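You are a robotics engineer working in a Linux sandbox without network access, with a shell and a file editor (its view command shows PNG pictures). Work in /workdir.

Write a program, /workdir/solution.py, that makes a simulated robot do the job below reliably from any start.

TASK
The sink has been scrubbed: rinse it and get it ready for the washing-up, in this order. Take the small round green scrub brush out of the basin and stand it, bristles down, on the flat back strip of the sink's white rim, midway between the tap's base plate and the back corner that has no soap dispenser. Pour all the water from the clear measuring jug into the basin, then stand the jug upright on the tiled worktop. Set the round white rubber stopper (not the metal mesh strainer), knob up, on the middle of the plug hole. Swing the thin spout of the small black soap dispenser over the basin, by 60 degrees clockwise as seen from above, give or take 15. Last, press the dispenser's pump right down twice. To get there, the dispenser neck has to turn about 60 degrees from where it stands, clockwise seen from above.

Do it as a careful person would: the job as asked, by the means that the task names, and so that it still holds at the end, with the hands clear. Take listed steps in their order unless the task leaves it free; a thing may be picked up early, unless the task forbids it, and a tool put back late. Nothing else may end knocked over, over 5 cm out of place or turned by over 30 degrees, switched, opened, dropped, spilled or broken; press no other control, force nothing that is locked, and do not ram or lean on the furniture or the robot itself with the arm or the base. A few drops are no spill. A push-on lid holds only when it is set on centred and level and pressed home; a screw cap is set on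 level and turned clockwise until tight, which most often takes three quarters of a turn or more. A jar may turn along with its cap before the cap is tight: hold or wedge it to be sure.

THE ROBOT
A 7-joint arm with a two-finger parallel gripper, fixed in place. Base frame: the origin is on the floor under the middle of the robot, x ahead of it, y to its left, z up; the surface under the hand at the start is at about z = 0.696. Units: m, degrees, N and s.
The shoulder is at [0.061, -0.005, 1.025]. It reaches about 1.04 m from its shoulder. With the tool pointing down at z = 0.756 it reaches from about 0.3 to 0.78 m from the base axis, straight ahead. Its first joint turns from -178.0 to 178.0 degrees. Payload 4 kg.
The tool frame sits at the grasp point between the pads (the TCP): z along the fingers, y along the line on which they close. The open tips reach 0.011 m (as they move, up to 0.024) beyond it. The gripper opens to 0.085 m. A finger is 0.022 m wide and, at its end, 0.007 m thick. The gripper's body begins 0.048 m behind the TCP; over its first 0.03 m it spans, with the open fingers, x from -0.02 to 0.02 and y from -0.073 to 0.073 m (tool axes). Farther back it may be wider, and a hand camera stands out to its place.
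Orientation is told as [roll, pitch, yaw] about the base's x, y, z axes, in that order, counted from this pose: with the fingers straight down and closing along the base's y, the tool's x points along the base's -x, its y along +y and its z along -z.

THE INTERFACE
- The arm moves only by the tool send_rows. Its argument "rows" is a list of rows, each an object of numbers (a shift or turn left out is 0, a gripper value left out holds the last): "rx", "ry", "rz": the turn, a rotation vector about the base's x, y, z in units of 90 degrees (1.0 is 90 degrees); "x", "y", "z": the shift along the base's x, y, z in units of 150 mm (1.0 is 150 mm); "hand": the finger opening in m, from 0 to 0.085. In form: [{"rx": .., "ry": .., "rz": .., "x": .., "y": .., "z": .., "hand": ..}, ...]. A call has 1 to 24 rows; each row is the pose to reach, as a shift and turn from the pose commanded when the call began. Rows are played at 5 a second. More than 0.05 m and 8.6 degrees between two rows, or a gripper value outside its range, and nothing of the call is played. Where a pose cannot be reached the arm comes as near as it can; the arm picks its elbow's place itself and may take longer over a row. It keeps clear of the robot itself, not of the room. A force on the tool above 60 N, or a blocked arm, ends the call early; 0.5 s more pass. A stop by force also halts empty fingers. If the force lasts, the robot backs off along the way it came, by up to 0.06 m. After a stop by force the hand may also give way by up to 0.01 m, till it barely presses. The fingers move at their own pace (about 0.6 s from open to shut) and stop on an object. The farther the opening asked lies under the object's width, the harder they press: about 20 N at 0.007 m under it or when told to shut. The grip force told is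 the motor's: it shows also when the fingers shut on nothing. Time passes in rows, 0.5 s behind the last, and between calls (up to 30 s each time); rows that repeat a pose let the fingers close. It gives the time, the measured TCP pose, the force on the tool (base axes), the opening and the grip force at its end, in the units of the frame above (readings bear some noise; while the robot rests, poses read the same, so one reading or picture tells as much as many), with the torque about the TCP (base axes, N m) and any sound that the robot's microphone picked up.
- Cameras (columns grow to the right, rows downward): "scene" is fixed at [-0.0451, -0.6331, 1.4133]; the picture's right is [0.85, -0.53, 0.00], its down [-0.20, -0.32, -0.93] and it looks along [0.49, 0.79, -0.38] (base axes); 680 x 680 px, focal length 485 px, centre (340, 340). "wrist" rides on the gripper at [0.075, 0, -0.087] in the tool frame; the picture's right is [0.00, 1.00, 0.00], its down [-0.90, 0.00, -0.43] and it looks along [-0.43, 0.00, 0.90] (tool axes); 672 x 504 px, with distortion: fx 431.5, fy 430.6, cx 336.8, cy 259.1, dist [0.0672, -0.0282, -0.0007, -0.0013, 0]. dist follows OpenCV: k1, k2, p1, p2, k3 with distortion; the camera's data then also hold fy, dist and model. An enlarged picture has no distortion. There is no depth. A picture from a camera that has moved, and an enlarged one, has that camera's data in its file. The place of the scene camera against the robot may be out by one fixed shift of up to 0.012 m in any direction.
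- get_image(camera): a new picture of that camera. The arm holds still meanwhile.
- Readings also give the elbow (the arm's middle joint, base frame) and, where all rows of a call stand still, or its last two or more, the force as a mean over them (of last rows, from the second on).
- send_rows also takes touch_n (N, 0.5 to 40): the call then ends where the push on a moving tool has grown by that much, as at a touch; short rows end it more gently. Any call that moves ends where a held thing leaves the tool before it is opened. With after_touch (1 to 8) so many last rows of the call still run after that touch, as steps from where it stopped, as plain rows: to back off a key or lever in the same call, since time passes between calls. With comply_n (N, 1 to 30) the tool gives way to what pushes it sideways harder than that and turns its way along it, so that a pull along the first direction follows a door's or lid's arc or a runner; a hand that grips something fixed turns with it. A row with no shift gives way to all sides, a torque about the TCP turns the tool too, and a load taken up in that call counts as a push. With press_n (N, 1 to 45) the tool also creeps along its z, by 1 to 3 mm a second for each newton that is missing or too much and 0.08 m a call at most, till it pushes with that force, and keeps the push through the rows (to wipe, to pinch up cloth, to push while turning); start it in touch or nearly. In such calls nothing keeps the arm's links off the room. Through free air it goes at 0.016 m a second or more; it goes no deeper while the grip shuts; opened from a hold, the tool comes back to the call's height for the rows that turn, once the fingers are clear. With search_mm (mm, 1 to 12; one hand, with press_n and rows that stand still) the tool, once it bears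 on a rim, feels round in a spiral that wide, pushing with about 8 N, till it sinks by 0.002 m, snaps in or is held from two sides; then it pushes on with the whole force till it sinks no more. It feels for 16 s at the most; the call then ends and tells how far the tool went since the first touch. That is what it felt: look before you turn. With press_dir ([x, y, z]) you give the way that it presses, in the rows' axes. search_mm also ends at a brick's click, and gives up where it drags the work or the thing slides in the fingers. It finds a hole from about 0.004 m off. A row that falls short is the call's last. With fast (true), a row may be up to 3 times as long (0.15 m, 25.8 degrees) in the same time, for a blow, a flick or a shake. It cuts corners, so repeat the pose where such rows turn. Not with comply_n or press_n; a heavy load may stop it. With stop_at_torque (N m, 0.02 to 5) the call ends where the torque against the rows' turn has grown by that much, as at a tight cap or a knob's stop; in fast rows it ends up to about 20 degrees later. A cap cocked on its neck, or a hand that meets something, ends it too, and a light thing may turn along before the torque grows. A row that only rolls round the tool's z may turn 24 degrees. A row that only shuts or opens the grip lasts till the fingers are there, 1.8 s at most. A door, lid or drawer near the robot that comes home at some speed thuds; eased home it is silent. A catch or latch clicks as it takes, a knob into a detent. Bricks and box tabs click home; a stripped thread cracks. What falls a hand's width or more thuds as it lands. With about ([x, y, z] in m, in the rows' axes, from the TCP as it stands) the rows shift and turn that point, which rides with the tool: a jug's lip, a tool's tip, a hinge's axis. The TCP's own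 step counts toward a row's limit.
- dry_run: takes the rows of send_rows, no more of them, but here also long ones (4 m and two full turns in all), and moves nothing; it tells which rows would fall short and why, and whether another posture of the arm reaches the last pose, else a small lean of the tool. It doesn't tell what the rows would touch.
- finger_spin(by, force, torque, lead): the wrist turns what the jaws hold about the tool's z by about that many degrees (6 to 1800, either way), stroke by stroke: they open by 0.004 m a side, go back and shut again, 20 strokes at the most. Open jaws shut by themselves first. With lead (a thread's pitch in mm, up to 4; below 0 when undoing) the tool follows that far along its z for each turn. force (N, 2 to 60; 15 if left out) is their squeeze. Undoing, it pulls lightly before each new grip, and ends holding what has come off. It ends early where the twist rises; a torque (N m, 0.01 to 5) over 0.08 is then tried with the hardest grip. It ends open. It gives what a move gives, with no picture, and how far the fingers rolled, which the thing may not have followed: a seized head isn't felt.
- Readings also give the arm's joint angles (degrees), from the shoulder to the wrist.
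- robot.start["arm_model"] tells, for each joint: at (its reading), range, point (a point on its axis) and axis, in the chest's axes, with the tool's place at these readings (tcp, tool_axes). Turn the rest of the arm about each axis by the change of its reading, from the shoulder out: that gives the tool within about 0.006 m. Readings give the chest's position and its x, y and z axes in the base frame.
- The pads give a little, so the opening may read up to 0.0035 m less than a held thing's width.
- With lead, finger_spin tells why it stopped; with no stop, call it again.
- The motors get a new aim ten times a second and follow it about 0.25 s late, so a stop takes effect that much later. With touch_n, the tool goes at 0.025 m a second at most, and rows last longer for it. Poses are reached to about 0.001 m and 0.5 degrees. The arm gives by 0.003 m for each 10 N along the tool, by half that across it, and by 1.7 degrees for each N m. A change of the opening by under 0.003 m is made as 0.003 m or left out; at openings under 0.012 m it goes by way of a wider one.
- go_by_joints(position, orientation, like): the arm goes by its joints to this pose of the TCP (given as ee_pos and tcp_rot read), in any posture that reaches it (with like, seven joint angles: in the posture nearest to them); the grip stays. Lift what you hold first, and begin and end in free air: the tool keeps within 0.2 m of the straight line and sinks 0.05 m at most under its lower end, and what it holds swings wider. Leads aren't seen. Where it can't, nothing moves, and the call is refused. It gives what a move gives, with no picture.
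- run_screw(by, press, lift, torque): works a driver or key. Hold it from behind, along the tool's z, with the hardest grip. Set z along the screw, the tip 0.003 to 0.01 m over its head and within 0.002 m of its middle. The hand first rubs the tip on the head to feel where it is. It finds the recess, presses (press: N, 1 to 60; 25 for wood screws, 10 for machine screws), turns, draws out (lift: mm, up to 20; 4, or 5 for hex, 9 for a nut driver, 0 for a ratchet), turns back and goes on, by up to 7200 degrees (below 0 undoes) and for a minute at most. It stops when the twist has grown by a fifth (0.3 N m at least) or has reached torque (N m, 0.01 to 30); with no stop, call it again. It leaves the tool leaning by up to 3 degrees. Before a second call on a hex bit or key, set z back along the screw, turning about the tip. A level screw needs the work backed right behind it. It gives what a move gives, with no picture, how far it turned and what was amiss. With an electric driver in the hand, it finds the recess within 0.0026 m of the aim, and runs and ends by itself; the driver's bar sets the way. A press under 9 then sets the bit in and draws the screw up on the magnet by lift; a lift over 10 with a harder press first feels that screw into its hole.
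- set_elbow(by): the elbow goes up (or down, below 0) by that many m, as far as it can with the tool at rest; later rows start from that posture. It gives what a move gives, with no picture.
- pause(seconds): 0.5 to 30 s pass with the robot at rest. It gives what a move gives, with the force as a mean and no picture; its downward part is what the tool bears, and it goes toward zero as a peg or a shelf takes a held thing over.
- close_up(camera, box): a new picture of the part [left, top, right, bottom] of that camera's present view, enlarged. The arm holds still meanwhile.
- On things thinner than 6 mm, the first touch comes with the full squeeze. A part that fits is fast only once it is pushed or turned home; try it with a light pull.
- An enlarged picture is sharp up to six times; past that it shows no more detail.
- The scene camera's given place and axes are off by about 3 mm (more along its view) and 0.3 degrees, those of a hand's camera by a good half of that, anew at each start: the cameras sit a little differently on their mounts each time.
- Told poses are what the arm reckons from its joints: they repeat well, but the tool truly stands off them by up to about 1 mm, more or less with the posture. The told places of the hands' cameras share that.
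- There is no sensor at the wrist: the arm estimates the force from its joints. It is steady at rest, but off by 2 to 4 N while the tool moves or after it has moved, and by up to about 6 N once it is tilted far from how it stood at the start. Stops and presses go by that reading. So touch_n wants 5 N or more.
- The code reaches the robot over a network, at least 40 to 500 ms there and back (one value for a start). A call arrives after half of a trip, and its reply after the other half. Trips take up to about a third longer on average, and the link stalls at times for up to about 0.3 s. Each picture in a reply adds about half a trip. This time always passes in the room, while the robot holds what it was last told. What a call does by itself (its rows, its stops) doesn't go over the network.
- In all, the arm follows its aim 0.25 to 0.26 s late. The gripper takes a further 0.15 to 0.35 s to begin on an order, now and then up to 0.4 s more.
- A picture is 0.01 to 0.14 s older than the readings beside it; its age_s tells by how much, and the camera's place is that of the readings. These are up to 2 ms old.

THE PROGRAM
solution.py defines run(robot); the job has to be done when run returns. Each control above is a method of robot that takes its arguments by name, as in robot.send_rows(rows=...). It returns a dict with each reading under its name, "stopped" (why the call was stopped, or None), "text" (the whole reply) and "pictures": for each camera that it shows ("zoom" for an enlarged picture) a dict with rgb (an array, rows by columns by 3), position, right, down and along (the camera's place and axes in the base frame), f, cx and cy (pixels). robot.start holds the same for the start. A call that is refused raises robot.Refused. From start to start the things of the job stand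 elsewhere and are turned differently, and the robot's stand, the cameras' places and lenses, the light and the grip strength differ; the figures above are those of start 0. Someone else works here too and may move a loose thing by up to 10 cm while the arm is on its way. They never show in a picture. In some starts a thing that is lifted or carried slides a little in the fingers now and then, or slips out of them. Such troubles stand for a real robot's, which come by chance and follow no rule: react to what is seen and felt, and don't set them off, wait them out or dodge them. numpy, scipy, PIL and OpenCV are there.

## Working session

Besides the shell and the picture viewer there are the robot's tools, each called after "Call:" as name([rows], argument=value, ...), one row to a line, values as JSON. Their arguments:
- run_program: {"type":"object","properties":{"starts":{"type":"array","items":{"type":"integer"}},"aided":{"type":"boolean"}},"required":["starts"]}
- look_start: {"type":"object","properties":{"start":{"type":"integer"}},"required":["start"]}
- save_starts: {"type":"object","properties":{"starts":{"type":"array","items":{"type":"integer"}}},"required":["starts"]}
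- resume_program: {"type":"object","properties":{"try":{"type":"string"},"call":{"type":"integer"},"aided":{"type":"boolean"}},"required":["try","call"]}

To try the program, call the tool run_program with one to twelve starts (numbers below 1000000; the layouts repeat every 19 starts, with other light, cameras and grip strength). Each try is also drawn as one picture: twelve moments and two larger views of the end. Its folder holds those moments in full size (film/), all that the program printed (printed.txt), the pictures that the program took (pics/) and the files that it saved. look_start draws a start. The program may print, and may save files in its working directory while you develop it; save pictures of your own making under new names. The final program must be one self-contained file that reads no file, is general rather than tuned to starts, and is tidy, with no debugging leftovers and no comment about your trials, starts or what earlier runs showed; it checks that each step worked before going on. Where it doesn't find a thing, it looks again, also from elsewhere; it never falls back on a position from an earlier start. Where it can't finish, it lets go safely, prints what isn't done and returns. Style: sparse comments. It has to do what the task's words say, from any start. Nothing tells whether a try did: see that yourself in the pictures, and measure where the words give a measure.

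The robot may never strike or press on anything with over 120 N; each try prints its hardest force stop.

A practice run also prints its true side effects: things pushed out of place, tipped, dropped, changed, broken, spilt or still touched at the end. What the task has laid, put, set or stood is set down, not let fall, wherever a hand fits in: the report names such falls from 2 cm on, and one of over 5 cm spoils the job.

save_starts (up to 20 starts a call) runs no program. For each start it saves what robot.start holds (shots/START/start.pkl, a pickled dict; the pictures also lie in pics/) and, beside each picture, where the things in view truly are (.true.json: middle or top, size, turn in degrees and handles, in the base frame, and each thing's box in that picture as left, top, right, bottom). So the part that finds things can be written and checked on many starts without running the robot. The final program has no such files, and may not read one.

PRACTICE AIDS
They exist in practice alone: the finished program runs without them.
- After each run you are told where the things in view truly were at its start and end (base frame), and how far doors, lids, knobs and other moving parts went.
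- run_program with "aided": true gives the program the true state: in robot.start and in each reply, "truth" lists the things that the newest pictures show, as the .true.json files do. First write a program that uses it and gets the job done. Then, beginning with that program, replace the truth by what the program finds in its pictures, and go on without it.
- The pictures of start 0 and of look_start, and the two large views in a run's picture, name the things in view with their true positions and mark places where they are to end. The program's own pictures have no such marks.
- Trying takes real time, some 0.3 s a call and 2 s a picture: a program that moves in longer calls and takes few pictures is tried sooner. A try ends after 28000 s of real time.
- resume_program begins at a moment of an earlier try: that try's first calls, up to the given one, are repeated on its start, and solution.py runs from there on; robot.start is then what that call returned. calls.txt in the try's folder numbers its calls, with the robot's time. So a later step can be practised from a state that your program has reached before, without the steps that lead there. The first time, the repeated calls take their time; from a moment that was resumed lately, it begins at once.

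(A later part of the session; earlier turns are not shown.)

```bash
cd /workdir && mkdir -p my && python3 -c "
import pickle,cv2,numpy as np
for cam in ['scene','wrist']:
  ims=[]
  for s in range(19):
    d=pickle.load(open(f'shots/{s}/start.pkl','rb'))
    im=d['pictures'][cam]['rgb'][:,:,::-1].copy()
    cv2.putText(im,str(s),(10,30),0,1,(0,0,255),2)
    ims.append(im)
  ims.append(ims[0]*0)
  if cam=='scene':
    for k in range(4):
      sub=ims[k*6:k*6+6]
      while len(sub)<6: sub.append(ims[0]*0)
      cv2.imwrite(f'my/{cam}{k}.jpg',np.vstack([np.hstack(sub[:3]),np.hstack(sub[3:])]))
  else:
    ims=[cv2.resize(i,None,fx=.6,fy=.6,interpolation=cv2.INTER_AREA) for i in ims]
    cv2.imwrite(f'my/{cam}.jpg',np.vstack([np.hstack(ims[i*5:i*5+5]) for i in range(4)]))
"
```

```text
(no output)
```

View /workdir/my/scene0.jpg

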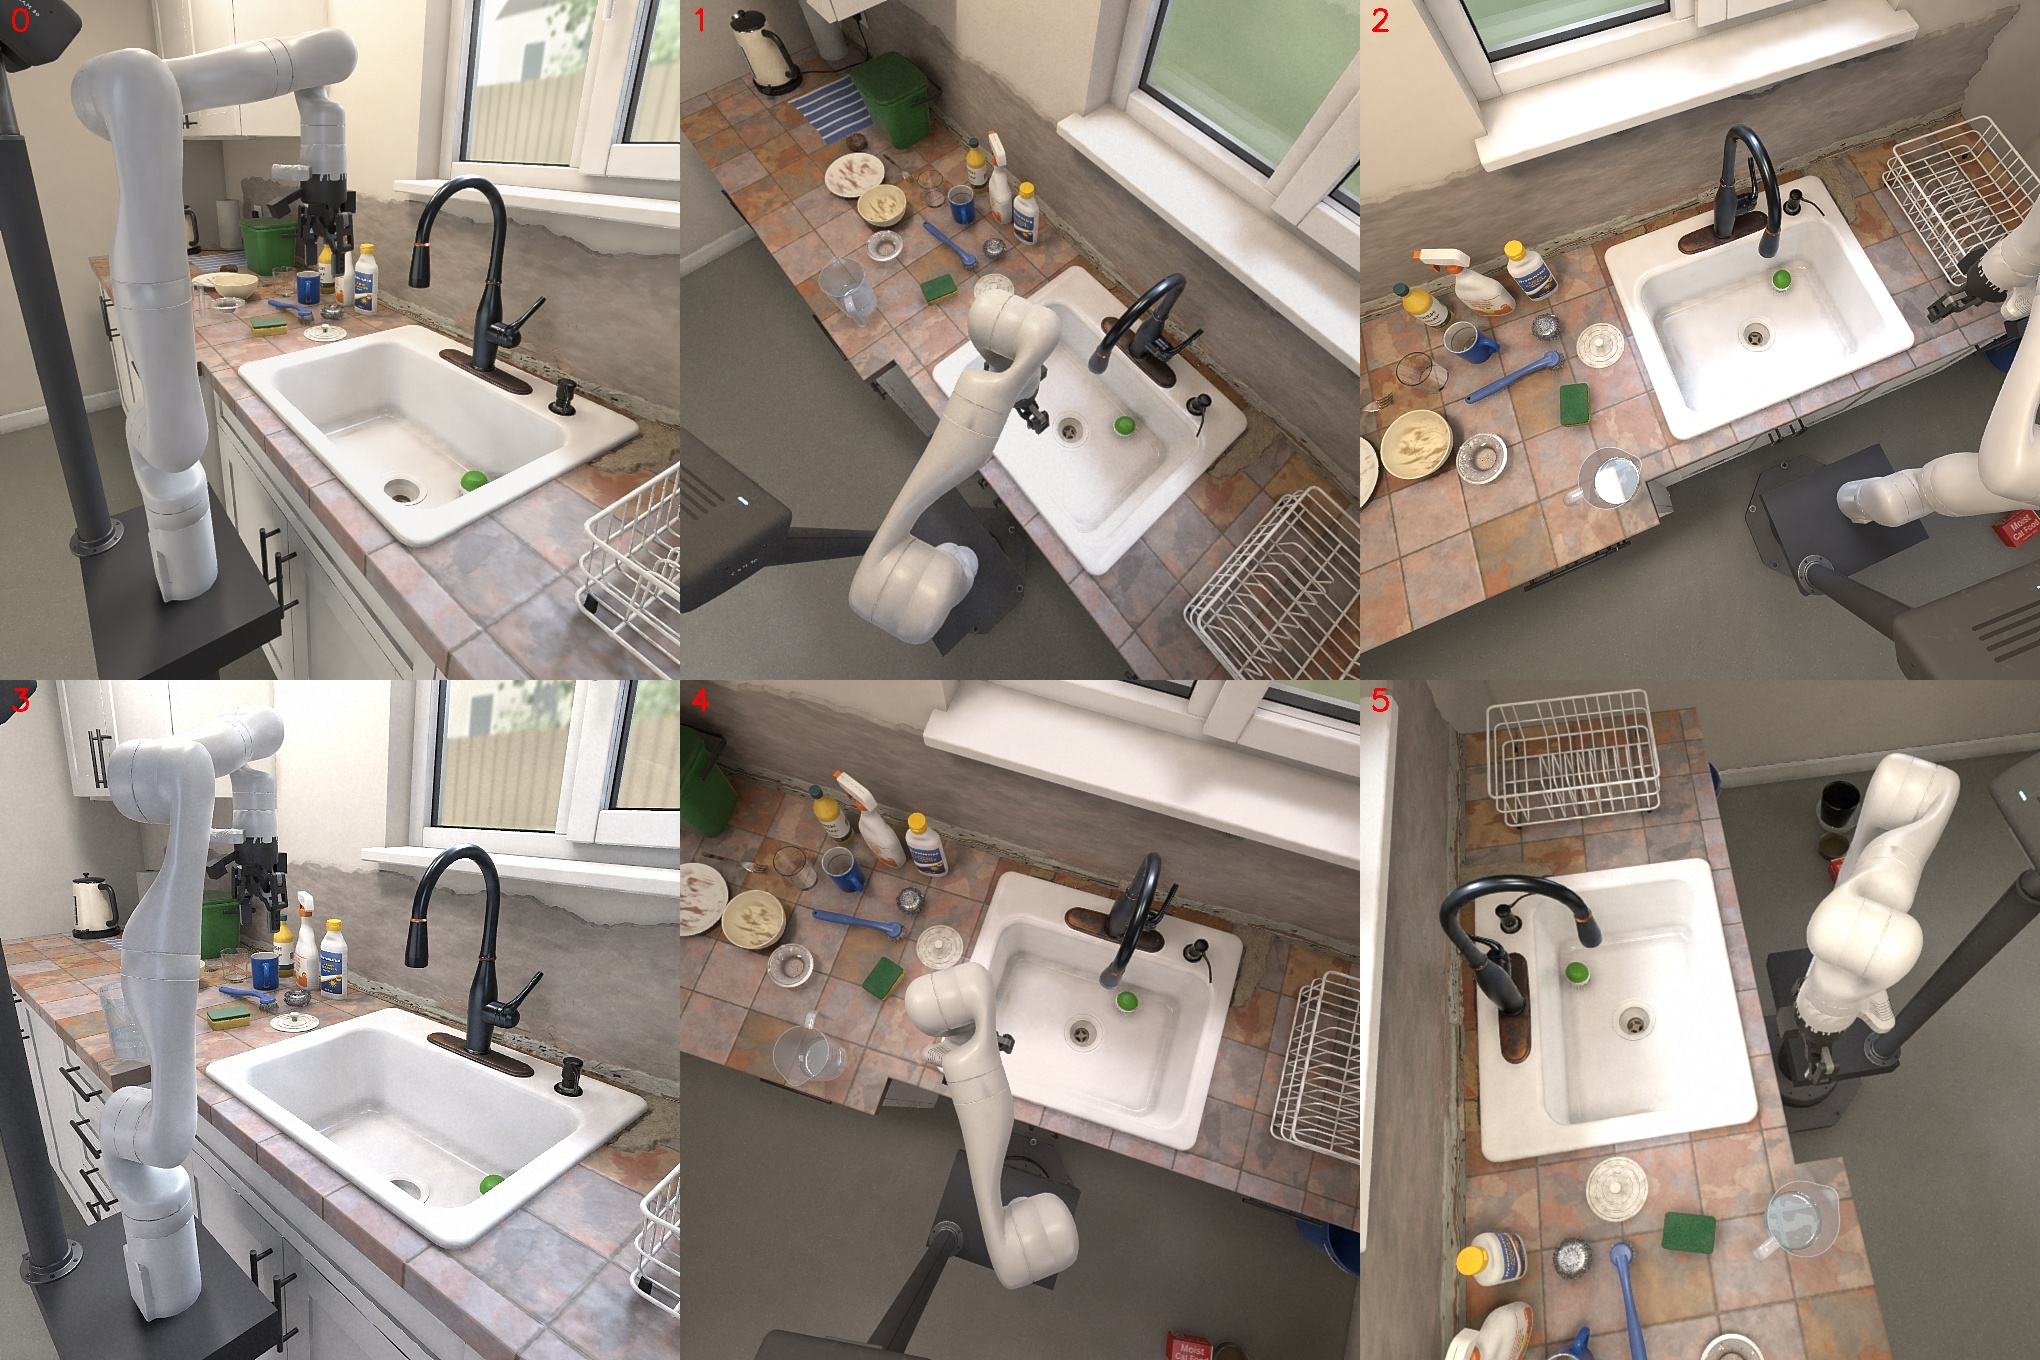

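View /workdir/my/scene1.jpg

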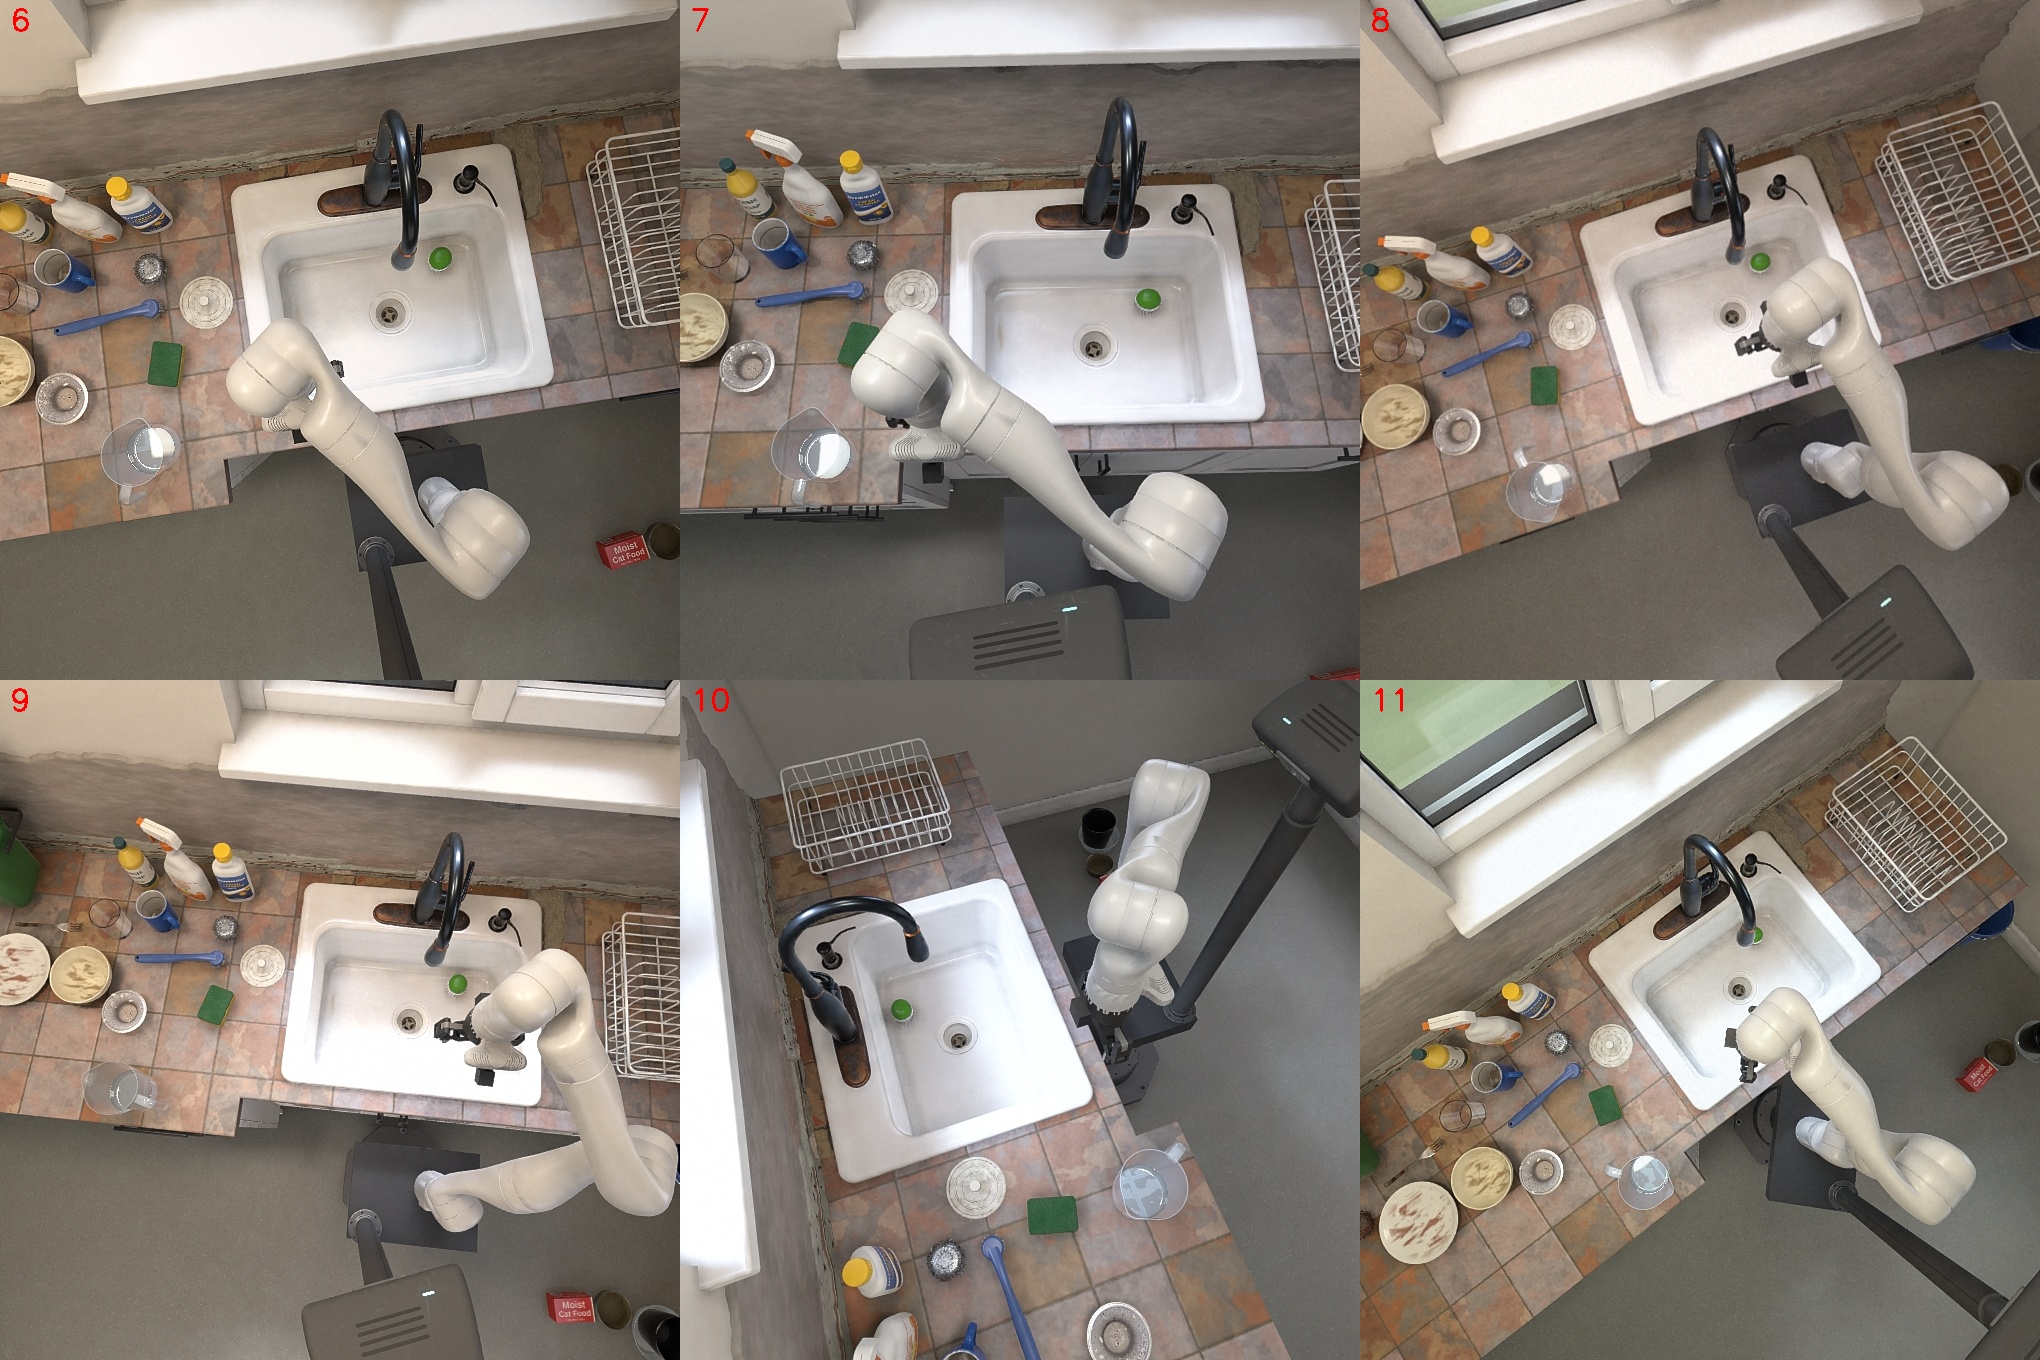

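View /workdir/my/scene2.jpg

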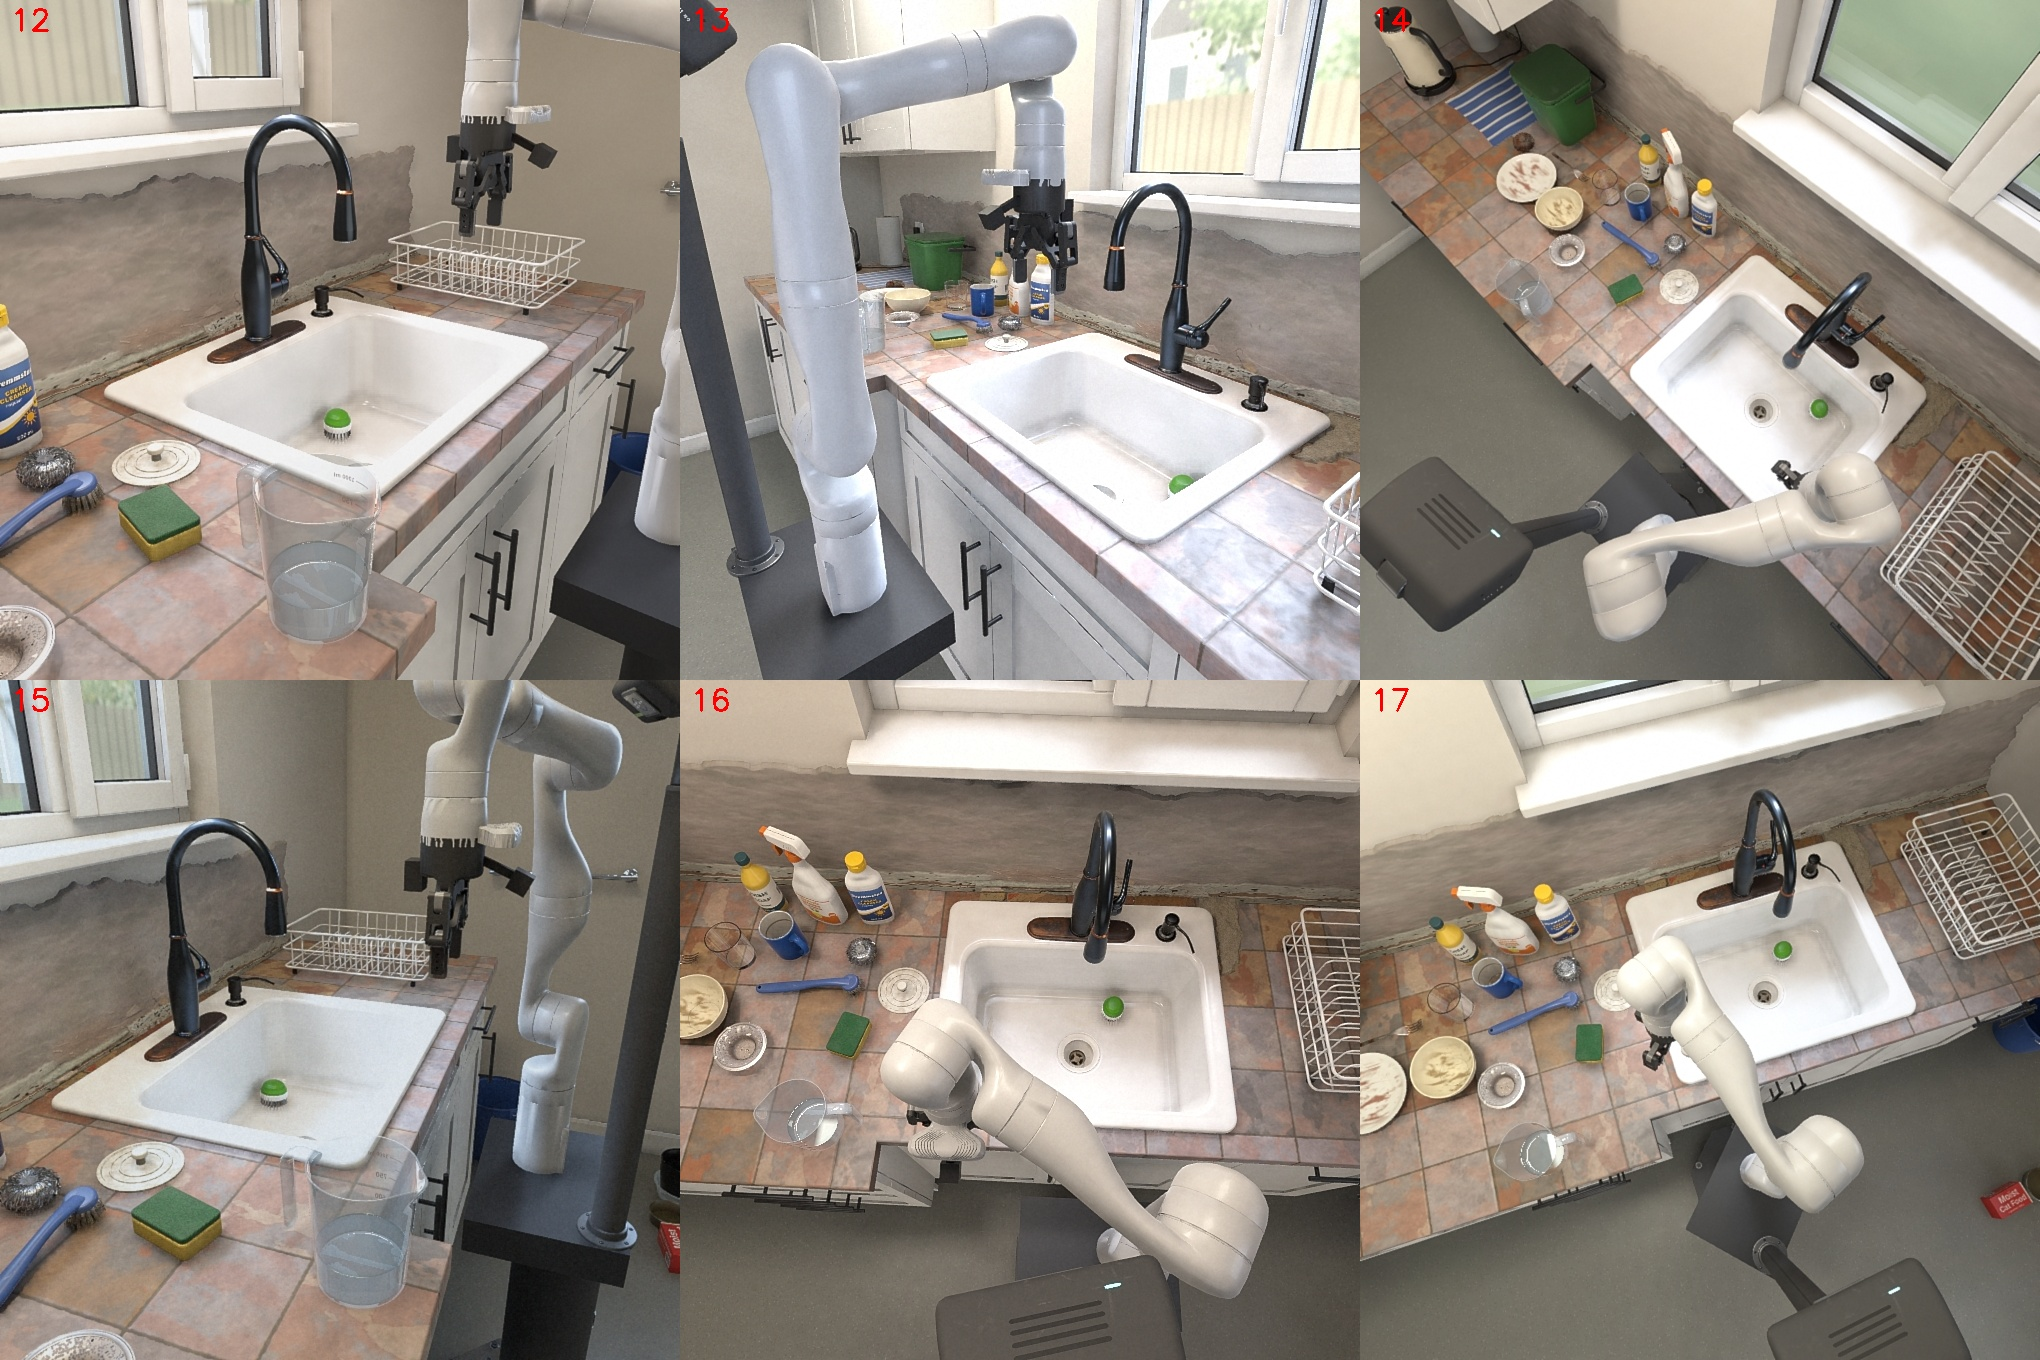

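View /workdir/my/wrist.jpg

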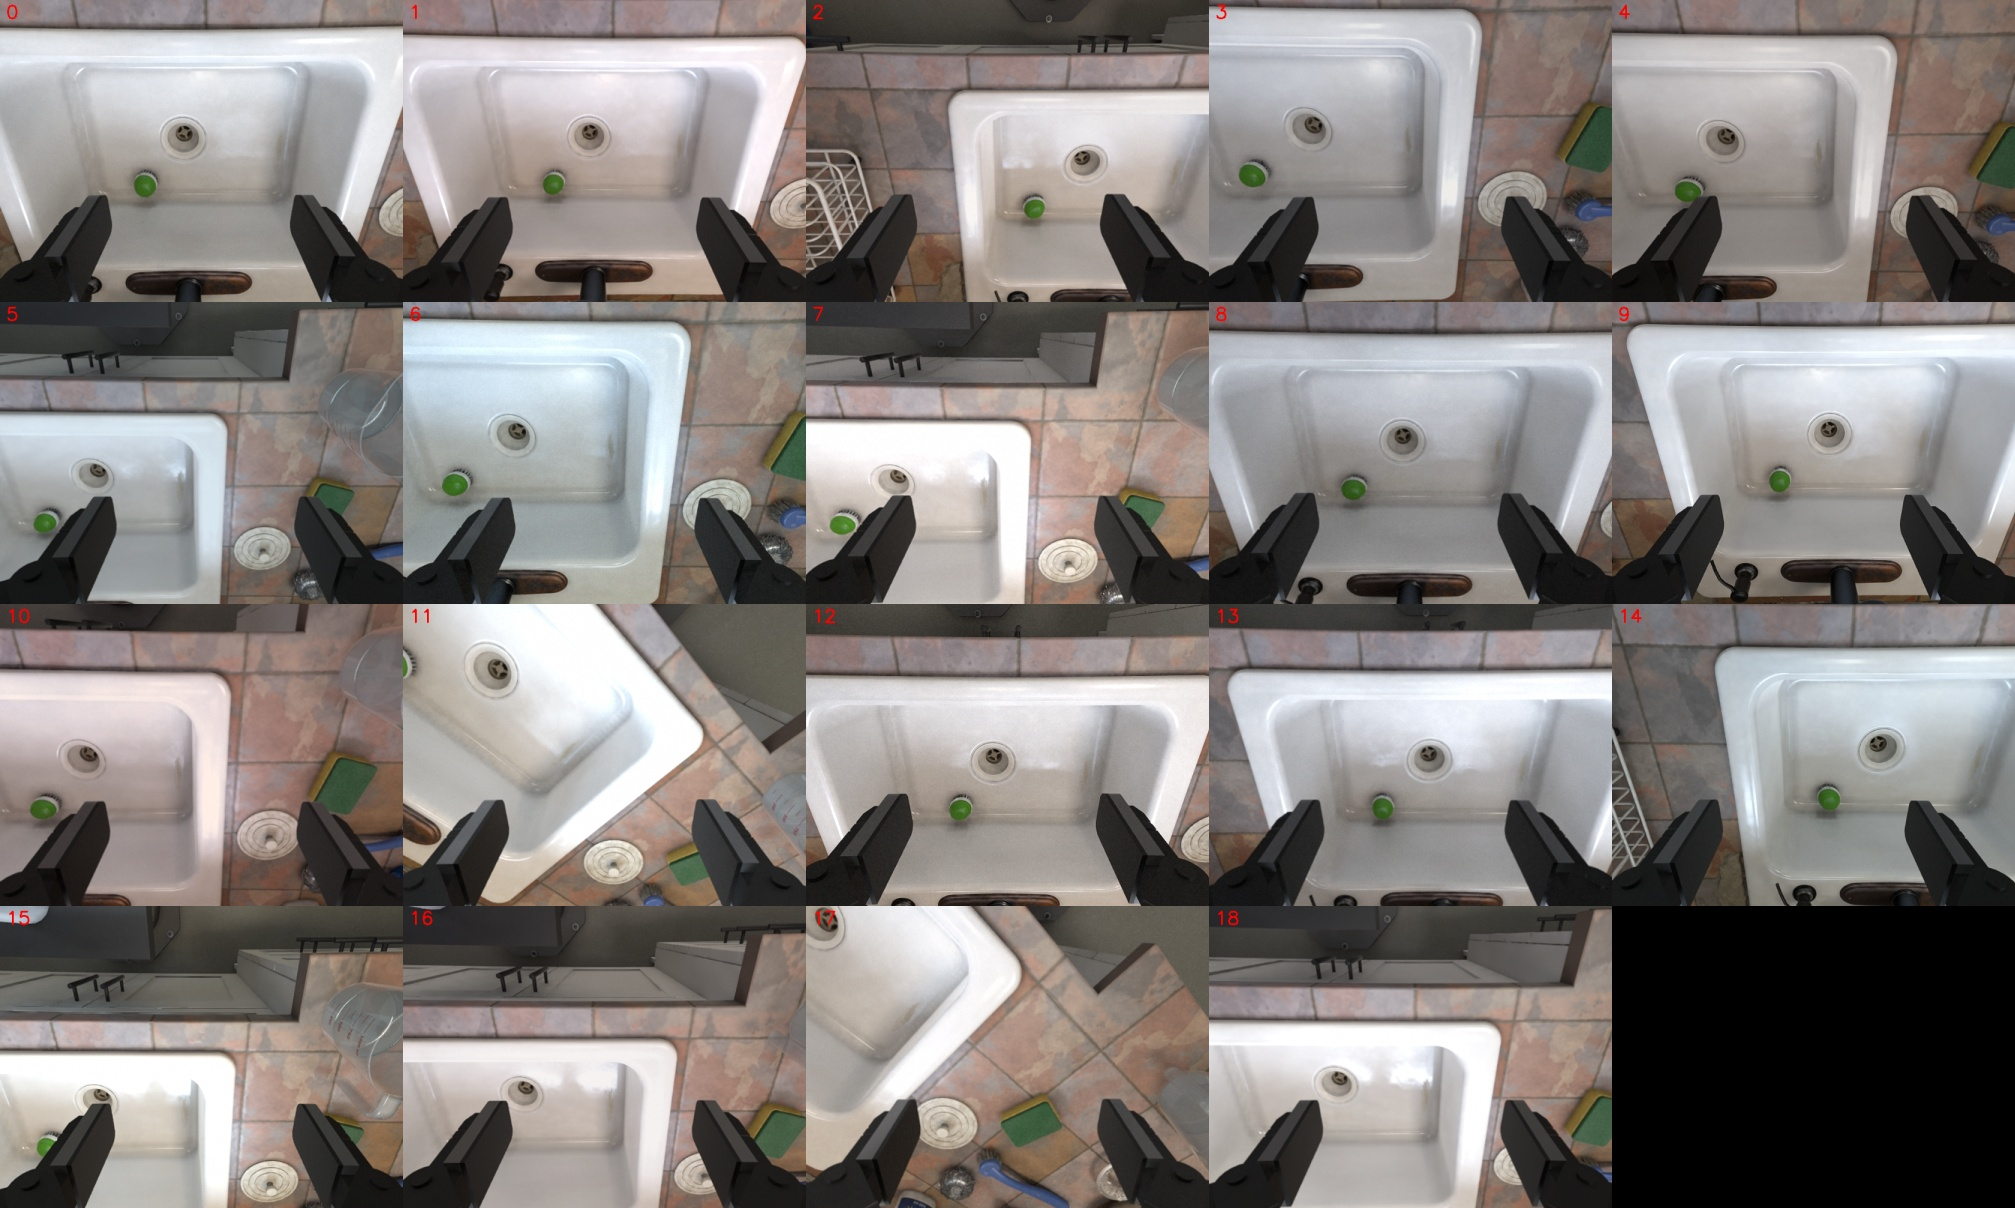

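```bash
mkdir -p /workdir/dev && cd /workdir && cat > dev/lib0.py <<'EOF'
import numpy as np, cv2, pickle
from scipy.spatial.transform import Rotation as Rot
DOWN=np.diag([-1.,1.,-1.])
def rot_of(rpy): return Rot.from_euler('xyz',rpy,degrees=True).as_matrix()@DOWN
def rpy_of(R): return Rot.from_matrix(R@DOWN).as_euler('xyz',degrees=True)
def turn(axis,deg):
    a=np.array(axis,float); return Rot.from_rotvec(a/np.linalg.norm(a)*np.radians(deg)).as_matrix()
def Rz(d): return turn([0,0,1],d)
class Arm:
    def __init__(s,robot):
        s.r=robot; s.last=robot.start; s.p=np.array(s.last['ee_pos']); s.R=rot_of(s.last['tcp_rot']); s.shots=[]
        s.truth={t['name']:t for t in robot.start.get('truth',[])}
    def note(s,res,tag=''):
        s.last=res
        for t in res.get('truth',[]) or []: s.truth[t['name']]=t
        print(tag,'t',res['clock'],res['ee_pos'],res['tcp_rot'],'q',res['joint angles'],'F',res['force'],'T',res['ft_torque'],'gap',res['finger_gap'],res['grip_force'],res['stopped'],list(res.get('pictures',{})))
        return res
    def sync(s):
        s.p=np.array(s.last['ee_pos']); s.R=rot_of(s.last['tcp_rot'])
    def path(s,poses,hand=None,**kw):
        for i in range(0,len(poses),24):
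            rows=[]
            for p,R in poses[i:i+24]:
                d=(p-s.p)/0.15; w=Rot.from_matrix(R@s.R.T).as_rotvec()/(np.pi/2)
                row=dict(x=d[0],y=d[1],z=d[2],rx=w[0],ry=w[1],rz=w[2])
                if hand is not None: row['hand']=hand
                rows.append({k:float(v) for k,v in row.items()})
            res=s.note(s.r.send_rows(rows=rows,**kw),'rows')
            s.p,s.R=np.array(p),R
            if res['stopped'] or np.linalg.norm(s.p-res['ee_pos'])>0.01:
                print(res['text']); s.sync(); break
        return res
    def go(s,p=None,R=None,step=0.04,dstep=7,hand=None,**kw):
        p=s.p if p is None else np.array(p,float); R=s.R if R is None else R
        w=Rot.from_matrix(R@s.R.T).as_rotvec()
        n=int(max(1,np.ceil(np.linalg.norm(p-s.p)/step),np.ceil(np.degrees(np.linalg.norm(w))/dstep)))
        return s.path([(s.p+(p-s.p)*k/n,Rot.from_rotvec(w*k/n).as_matrix()@s.R) for k in range(1,n+1)],hand,**kw)
    def joints(s,p,R,like=None):
        kw={} if like is None else dict(like=[float(x) for x in like])
        res=s.note(s.r.go_by_joints(position=[float(x) for x in p],orientation=[float(x) for x in rpy_of(R)],**kw),'joints')
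        s.sync(); return res
    def pic(s,cam='wrist',box=None,tag=''):
        if box is None: res=s.r.get_image(camera=cam); pic=res['pictures'][cam]
        else: res=s.r.close_up(camera=cam,box=[int(b) for b in box]); pic=res['pictures']['zoom']
        for t in res.get('truth',[]) or []: s.truth[t['name']]=t
        pic=dict(pic); pic['tag']=tag; pic['cam']=cam; s.shots.append(pic); return pic
    def zoom(s,cam,P,size,tag=''):
        ref=s.r.start['pictures']['scene'] if cam=='scene' else s.pic('wrist',tag=tag+'_full')
        d=np.array(P)-ref['position']; z=d@ref['along']
        u=ref['cx']+ref['f']*(d@ref['right'])/z; v=ref['cy']+ref['f']*(d@ref['down'])/z; h=ref['f']*size/z/2
        H,W=ref['rgb'].shape[:2]
        return s.pic(cam,[max(0,u-h),max(0,v-h),min(W,u+h),min(H,v+h)],tag)
    def save(s): pickle.dump(s.shots,open('shots.pkl','wb'))
CAM_P=np.array([0.075,0,-0.087]); CAM_A=np.array([-0.43,0,0.9028])
def look(target,dist,yaw,off):
    """tool pose whose camera looks at target, off degrees from straight down, heading yaw"""
    R=Rz(yaw)@turn([0,1,0],25.5-off)@DOWN
    return np.array(target)-R@CAM_A*dist-R@CAM_P,R
EOF
cat > dev/e1.py <<'EOF'
def run(robot):
    a=Arm(robot); T=a.truth
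    print(list(T))
    jug=np.array(T['measuring jug']['centre']); st=np.array(T['rubber sink stopper']['centre']); disp=np.array(T['soap pump']['centre']); br=np.array(T['palm scrub brush']['centre'])
    for n,P,sz in [('jug',jug,.24),('st',st,.16),('disp',disp,.2),('br',br,.12),('tap',T['tap spout']['centre']-np.array([0,0,.12]),.55)]:
        a.zoom('scene',P,sz,n)
    r=a.go(a.p+[0,0,.02]); print(r['text'])
    home=a.p.copy()
    a.go(*look(disp+[-.02,0,0],.42,0,55)); a.zoom('wrist',disp+[-.02,-.02,0],.16,'disp_w')
    a.go(home,DOWN)
    a.go(*look(st,.35,30,25)); a.zoom('wrist',st,.16,'st_w')
    p,R=look(jug,.38,60,0); a.go(p,R); a.zoom('wrist',jug,.26,'jug_top')
    p,R=look(jug,.42,60,30); a.go(p,R); a.zoom('wrist',jug,.26,'jug_obl')
    print(robot.dry_run(rows=[dict(x=0.1),dict(x=5)])['text'])
    a.save()
EOF
cat dev/lib0.py dev/e1.py > solution.py
```

```text
(no output)
```

Call:
run_program(starts=[12], aided=true)

```text
start 12: the program ran to its end; ended at 15 s after 20 calls; force stops 0; side effects: none; picture: runs/002_start12/film.png
truly, at the start (base frame, m): palm scrub brush middle [0.707, -0.008, 0.723], turned -42.0 degrees; sink ledge top [0.832, 0.325, 0.915], turned -90.0 degrees; measuring jug middle [0.304, 0.597, 0.975], turned -2.0 degrees; white sink middle [0.656, 0.099, 0.673], turned -90.0 degrees; rubber sink stopper middle [0.64, 0.51, 0.917], turned -90.0 degrees; plug hole top [0.583, 0.081, 0.696], turned -90.0 degrees; dispenser neck middle [0.82, -0.107, 0.942], turned to 60.0 degrees (shut 0.0, open 60.0); soap pump middle [0.816, -0.109, 0.961], slid to -0.0 (shut 0.0, open 0.013); tap spout middle [0.71, 0.1, 1.256], turned to 0.0 degrees (shut 0.0, open 55.0)
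truly, at the end (base frame, m): palm scrub brush middle [0.707, -0.008, 0.723], turned -42.0 degrees; sink ledge top [0.832, 0.325, 0.915], turned -90.0 degrees; measuring jug middle [0.304, 0.597, 0.975], turned -2.0 degrees; white sink middle [0.656, 0.099, 0.673], turned -90.0 degrees; rubber sink stopper middle [0.64, 0.51, 0.917], turned -90.0 degrees; soap pump middle [0.816, -0.109, 0.961], slid to -0.0 (shut 0.0, open 0.013); sponge middle [0.515, 0.61, 0.919]
truly, parts that move: dispenser neck turns from 0 (shut) to 60 (open) degrees: 60 at the start, 60 to 60 on the way, 60 at the end; soap pump slides from 0 (shut) to 13 (open) mm: -0 at the start, -0 to -0 on the way, -0 at the end; tap spout turns from 0 (shut) to 55 (open) degrees: 0 at the start, 0 to 0 on the way, 0 at the end; tap lever turns from 0 (shut) to 28 (open) degrees: 0 at the start, 0 to 0 on the way, 0 at the end; temperature knob turns from 0 (shut) to 80 (open) degrees: -0 at the start, -0 to -0 on the way, -0 at the end; cream cleanser flip lid turns from 0 (shut) to 150 (open) degrees: -0 at the start, -0 to -0 on the way, -0 at the end
, -0.01, 0.03] gap 0.0852 0.0 None []
rows t 7.9 [0.3576, 0.1167, 1.2291] [-0.1, -0.2, 0.1] q [-39.8, 13.4, -81.7, 68.7, 14.3, 108.7, 143.1] F [1.9, 0.6, -0.7] T [-0.08, 0.14, 0.04] gap 0.0852 0.1 None []
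rows t 11.8 [0.501, 0.3506, 1.1756] [0.6, -0.6, 19.7] q [36.7, 42.3, -7.5, 19.7, 5.3, 117.3, 160.0] F [-0.6, 0.3, -0.3] T [-0.03, -0.08, 0.04] gap 0.0852 0.0 None []
clock: 11.8
ee_pos: [0.501, 0.3506, 1.1756]
tcp_rot: [0.6, -0.6, 19.7]
force: [-0.6, 0.3, -0.3]
ft_torque: [-0.03, -0.08, 0.04]
finger_gap: 0.0852
grip_force: 0.0
joint angles: [36.7, 42.3, -7.5, 19.7, 5.3, 117.3, 160.0]
elbow: [0.29, 0.1648, 1.336]
out of reach, approached as far as the arm can: row 8 (row 8: joint 6 at its end (1 is at the shoulder); short by 0.03 m and 2.0 degrees)
joints allow a turn about the tool's z of: [340.0, -20.0]
chest position: [0.0, 0.0, 1.0248]
chest axes: [[1.0, 0.0, 0.0], [0.0, 1.0, 0.0], [0.0, 0.0, 1.0]]
rows t 12.9 [0.4978, 0.3541, 1.1759] [0.6, -0.7, 20.2] q [38.4, 41.9, -1.2, 20.2, 0.5, 117.1, 161.2] F [-0.2, -0.8, -1.4] T [0.13, -0.04, 0.03] gap 0.0852 0.0 None []
clock: 12.9
ee_pos: [0.4978, 0.3541, 1.1759]
tcp_rot: [0.6, -0.7, 20.2]
force: [-0.2, -0.8, -1.4]
ft_torque: [0.13, -0.04, 0.03]
finger_gap: 0.0852
grip_force: 0.0
joint angles: [38.4, 41.9, -1.2, 20.2, 0.5, 117.1, 161.2]
elbow: [0.2828, 0.1699, 1.3379]
out of reach, approached as far as the arm can: row 1 (row 1: joint 6 at its end (1 is at the shoulder); short by 0.033 m and 5.0 degrees)
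joints allow a turn about the tool's z of: [340.0, -10.0]
chest position: [0.0, 0.0, 1.0248]
chest axes: [[1.0, 0.0, 0.0], [0.0, 1.0, 0.0], [0.0, 0.0, 1.0]]
rows t 15.2 [0.304, 0.4516, 1.2362] [0.2, -4.0, 50.0] q [63.5, 31.9, 5.8, 26.7, -3.0, 117.4, 169.8] F [0.1, 1.0, 1.3] T [-0.22, 0.01, 0.09] gap 0.0852 0.0 None []
clock: 15.2
ee_pos: [0.304, 0.4516, 1.2362]
tcp_rot: [0.2, -4.0, 50.0]
force: [0.1, 1.0, 1.3]
ft_torque: [-0.22, 0.01, 0.09]
finger_gap: 0.0852
grip_force: 0.0
joint angles: [63.5, 31.9, 5.8, 26.7, -3.0, 117.4, 169.8]
elbow: [0.1641, 0.1969, 1.381]
out of reach, approached as far as the arm can: row 7 (row 7: joint 6 at its end (1 is at the shoulder); short by 0.038 m and 5.0 degrees)
joints allow a turn about the tool's z of: [350.0, -10.0]
chest position: [0.0, 0.0, 1.0248]
chest axes: [[1.0, 0.0, 0.0], [0.0, 1.0, 0.0], [0.0, 0.0, 1.0]]
would fall short: row 2 (row 2: joint 6 at its end (1 is at the shoulder); short by 0.735 m and 0.0 degrees; no clear posture reaches the last pose from here)
```

```bash
cd /workdir && ls runs/002_start12 runs/002_start12/pics && cat runs/002_start12/calls.txt | head -30 && head -30 runs/002_start12/printed.txt; cat > dev/mont.py <<'EOF'
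import sys,cv2,numpy as np
def mont(ims,out,cols=3,w=600):
    r=[]
    for im in ims:
        s=w/max(im.shape[:2]); im=cv2.resize(im,None,fx=s,fy=s,interpolation=cv2.INTER_AREA if s<1 else cv2.INTER_CUBIC); r.append(im)
    h=max(i.shape[0] for i in r)
    r=[cv2.copyMakeBorder(i,0,h-i.shape[0],0,w-i.shape[1],cv2.BORDER_CONSTANT) for i in r]
    while len(r)%cols: r.append(r[0]*0)
    cv2.imwrite(out,np.vstack([np.hstack(r[i:i+cols]) for i in range(0,len(r),cols)]),[cv2.IMWRITE_JPEG_QUALITY,92])
if __name__=='__main__':
    out,cols,w=sys.argv[1],int(sys.argv[2]),int(sys.argv[3])
    mont([cv2.imread(f) for f in sys.argv[4:]],out,cols,w)
EOF
python3 -c "
import pickle,sys
sys.path.insert(0,'dev')
from mont import mont
S=pickle.load(open('runs/002_start12/shots.pkl','rb'))
for s in S: print(s['tag'],s['rgb'].shape,s['f'],s['cx'],s['cy'],[k for k in s])
mont([s['rgb'][:,:,::-1] for s in S if not s['tag'].endswith('full')],'my/a.jpg',3,600)
"
```

```text
runs/002_start12:
calls.txt
film
film.png
pics
printed.txt
shots.pkl
solution.py

runs/002_start12/pics:
000_scene.json
000_scene.png
000_wrist.json
000_wrist.png
001_zoom.json
001_zoom.png
002_zoom.json
002_zoom.png
003_zoom.json
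003_zoom.png
004_zoom.json
004_zoom.png
005_zoom.json
005_zoom.png
009_wrist.json
009_wrist.png
010_zoom.json
010_zoom.png
014_wrist.json
014_wrist.png
015_zoom.json
015_zoom.png
017_wrist.json
017_wrist.png
018_zoom.json
018_zoom.png
020_wrist.json
020_wrist.png
021_zoom.json
021_zoom.png
1 0.1 s close_up
2 0.2 s close_up
3 0.3 s close_up
4 0.4 s close_up
5 0.5 s close_up
6 1.3 s send_rows
7 5.4 s send_rows
8 5.6 s get_image
9 5.7 s close_up
10 7.9 s send_rows
11 11.8 s send_rows
12 11.8 s get_image
13 11.9 s close_up
14 12.9 s send_rows
15 13.0 s get_image
16 13.1 s close_up
17 15.2 s send_rows
18 15.2 s get_image
19 15.3 s close_up
20 15.4 s dry_run
['palm scrub brush', 'sink ledge', 'measuring jug', 'white sink', 'rubber sink stopper', 'plug hole', 'dispenser neck', 'soap pump', 'tap spout']
rows t 1.3 [0.3573, 0.1171, 1.229] [0.0, -0.1, 0.0] q [20.6, 2.6, -0.7, 70.2, 0.0, 107.2, 158.7] F [1.9, 0.5, -1.2] T [-0.16, 0.3, 0.0] gap 0.0852 0.0 None []
clock: 1.3
ee_pos: [0.3573, 0.1171, 1.229]
tcp_rot: [0.0, -0.1, 0.0]
force: [1.9, 0.5, -1.2]
ft_torque: [-0.16, 0.3, 0.0]
finger_gap: 0.0852
grip_force: 0.0
joint angles: [20.6, 2.6, -0.7, 70.2, 0.0, 107.2, 158.7]
elbow: [0.08, 0.002, 1.445]
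joints allow a turn about the tool's z of: [330.0, -10.0]
chest position: [0.0, 0.0, 1.0248]
chest axes: [[1.0, 0.0, 0.0], [0.0, 1.0, 0.0], [0.0, 0.0, 1.0]]
rows t 5.4 [0.5603, -0.1096, 1.1631] [0.2, -29.5, 0.1] q [-71.7, 20.7, -77.2, 83.4, 22.2, 62.3, 175.6] F [1.1, 0.4, -1.1] T [-0.02, -0.01, 0.03] gap 0.0852 0.0 None []
rows t 7.9 [0.3576, 0.1167, 1.2291] [-0.1, -0.2, 0.1] q [-39.8, 13.4, -81.7, 68.7, 14.3, 108.7, 143.1] F [1.9, 0.6, -0.7] T [-0.08, 0.14, 0.04] gap 0.0852 0.1 None []
rows t 11.8 [0.501, 0.3506, 1.1756] [0.6, -0.6, 19.7] q [36.7, 42.3, -7.5, 19.7, 5.3, 117.3, 160.0] F [-0.6, 0.3, -0.3] T [-0.03, -0.08, 0.04] gap 0.0852 0.0 None []
clock: 11.8
ee_pos: [0.501, 0.3506, 1.1756]
tcp_rot: [0.6, -0.6, 19.7]
force: [-0.6, 0.3, -0.3]
ft_torque: [-0.03, -0.08, 0.04]
finger_gap: 0.0852
grip_force: 0.0
joint angles: [36.7, 42.3, -7.5, 19.7, 5.3, 117.3, 160.0]
elbow: [0.29, 0.1648, 1.336]
out of reach, approached as far as the arm can: row 8 (row 8: joint 6 at its end (1 is at the shoulder); short by 0.03 m and 2.0 degrees)
joints allow a turn about the tool's z of: [340.0, -20.0]
chest position: [0.0, 0.0, 1.0248]
chest axes: [[1.0, 0.0, 0.0], [0.0, 1.0, 0.0], [0.0, 0.0, 1.0]]
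jug (680, 680, 3) 1943.7 426.1 -248.3 ['position', 'right', 'down', 'along', 'f', 'cx', 'cy', 'age_s', 'rgb', 'tag', 'cam']
st (680, 680, 3) 4073.3 1413.2 -366.6 ['position', 'right', 'down', 'along', 'f', 'cx', 'cy', 'age_s', 'rgb', 'tag', 'cam']
disp (680, 680, 3) 5091.6 447.2 657.8 ['position', 'right', 'down', 'along', 'f', 'cx', 'cy', 'age_s', 'rgb', 'tag', 'cam']
br (680, 680, 3) 8218.0 357.9 -680.0 ['position', 'right', 'down', 'along', 'f', 'cx', 'cy', 'age_s', 'rgb', 'tag', 'cam']
tap (680, 680, 3) 1515.9 424.7 554.6 ['position', 'right', 'down', 'along', 'f', 'cx', 'cy', 'age_s', 'rgb', 'tag', 'cam']
disp_w_full (504, 672, 3) 431.5 336.8 259.1 ['position', 'right', 'down', 'along', 'f', 'cx', 'cy', 'fy', 'dist', 'model', 'age_s', 'rgb', 'tag', 'cam']
disp_w (506, 672, 3) 1322.9 405.1 254.5 ['position', 'right', 'down', 'along', 'f', 'cx', 'cy', 'age_s', 'rgb', 'tag', 'cam']
st_w_full (504, 672, 3) 431.5 336.8 259.1 ['position', 'right', 'down', 'along', 'f', 'cx', 'cy', 'fy', 'dist', 'model', 'age_s', 'rgb', 'tag', 'cam']
st_w (506, 672, 3) 1346.6 24.4 -2.9 ['position', 'right', 'down', 'along', 'f', 'cx', 'cy', 'age_s', 'rgb', 'tag', 'cam']
jug_top_full (504, 672, 3) 431.5 336.8 259.1 ['position', 'right', 'down', 'along', 'f', 'cx', 'cy', 'fy', 'dist', 'model', 'age_s', 'rgb', 'tag', 'cam']
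jug_top (506, 672, 3) 992.3 -109.7 577.2 ['position', 'right', 'down', 'along', 'f', 'cx', 'cy', 'age_s', 'rgb', 'tag', 'cam']
jug_obl_full (504, 672, 3) 431.5 336.8 259.1 ['position', 'right', 'down', 'along', 'f', 'cx', 'cy', 'fy', 'dist', 'model', 'age_s', 'rgb', 'tag', 'cam']
jug_obl (506, 672, 3) 770.1 159.6 258.9 ['position', 'right', 'down', 'along', 'f', 'cx', 'cy', 'age_s', 'rgb', 'tag', 'cam']
```

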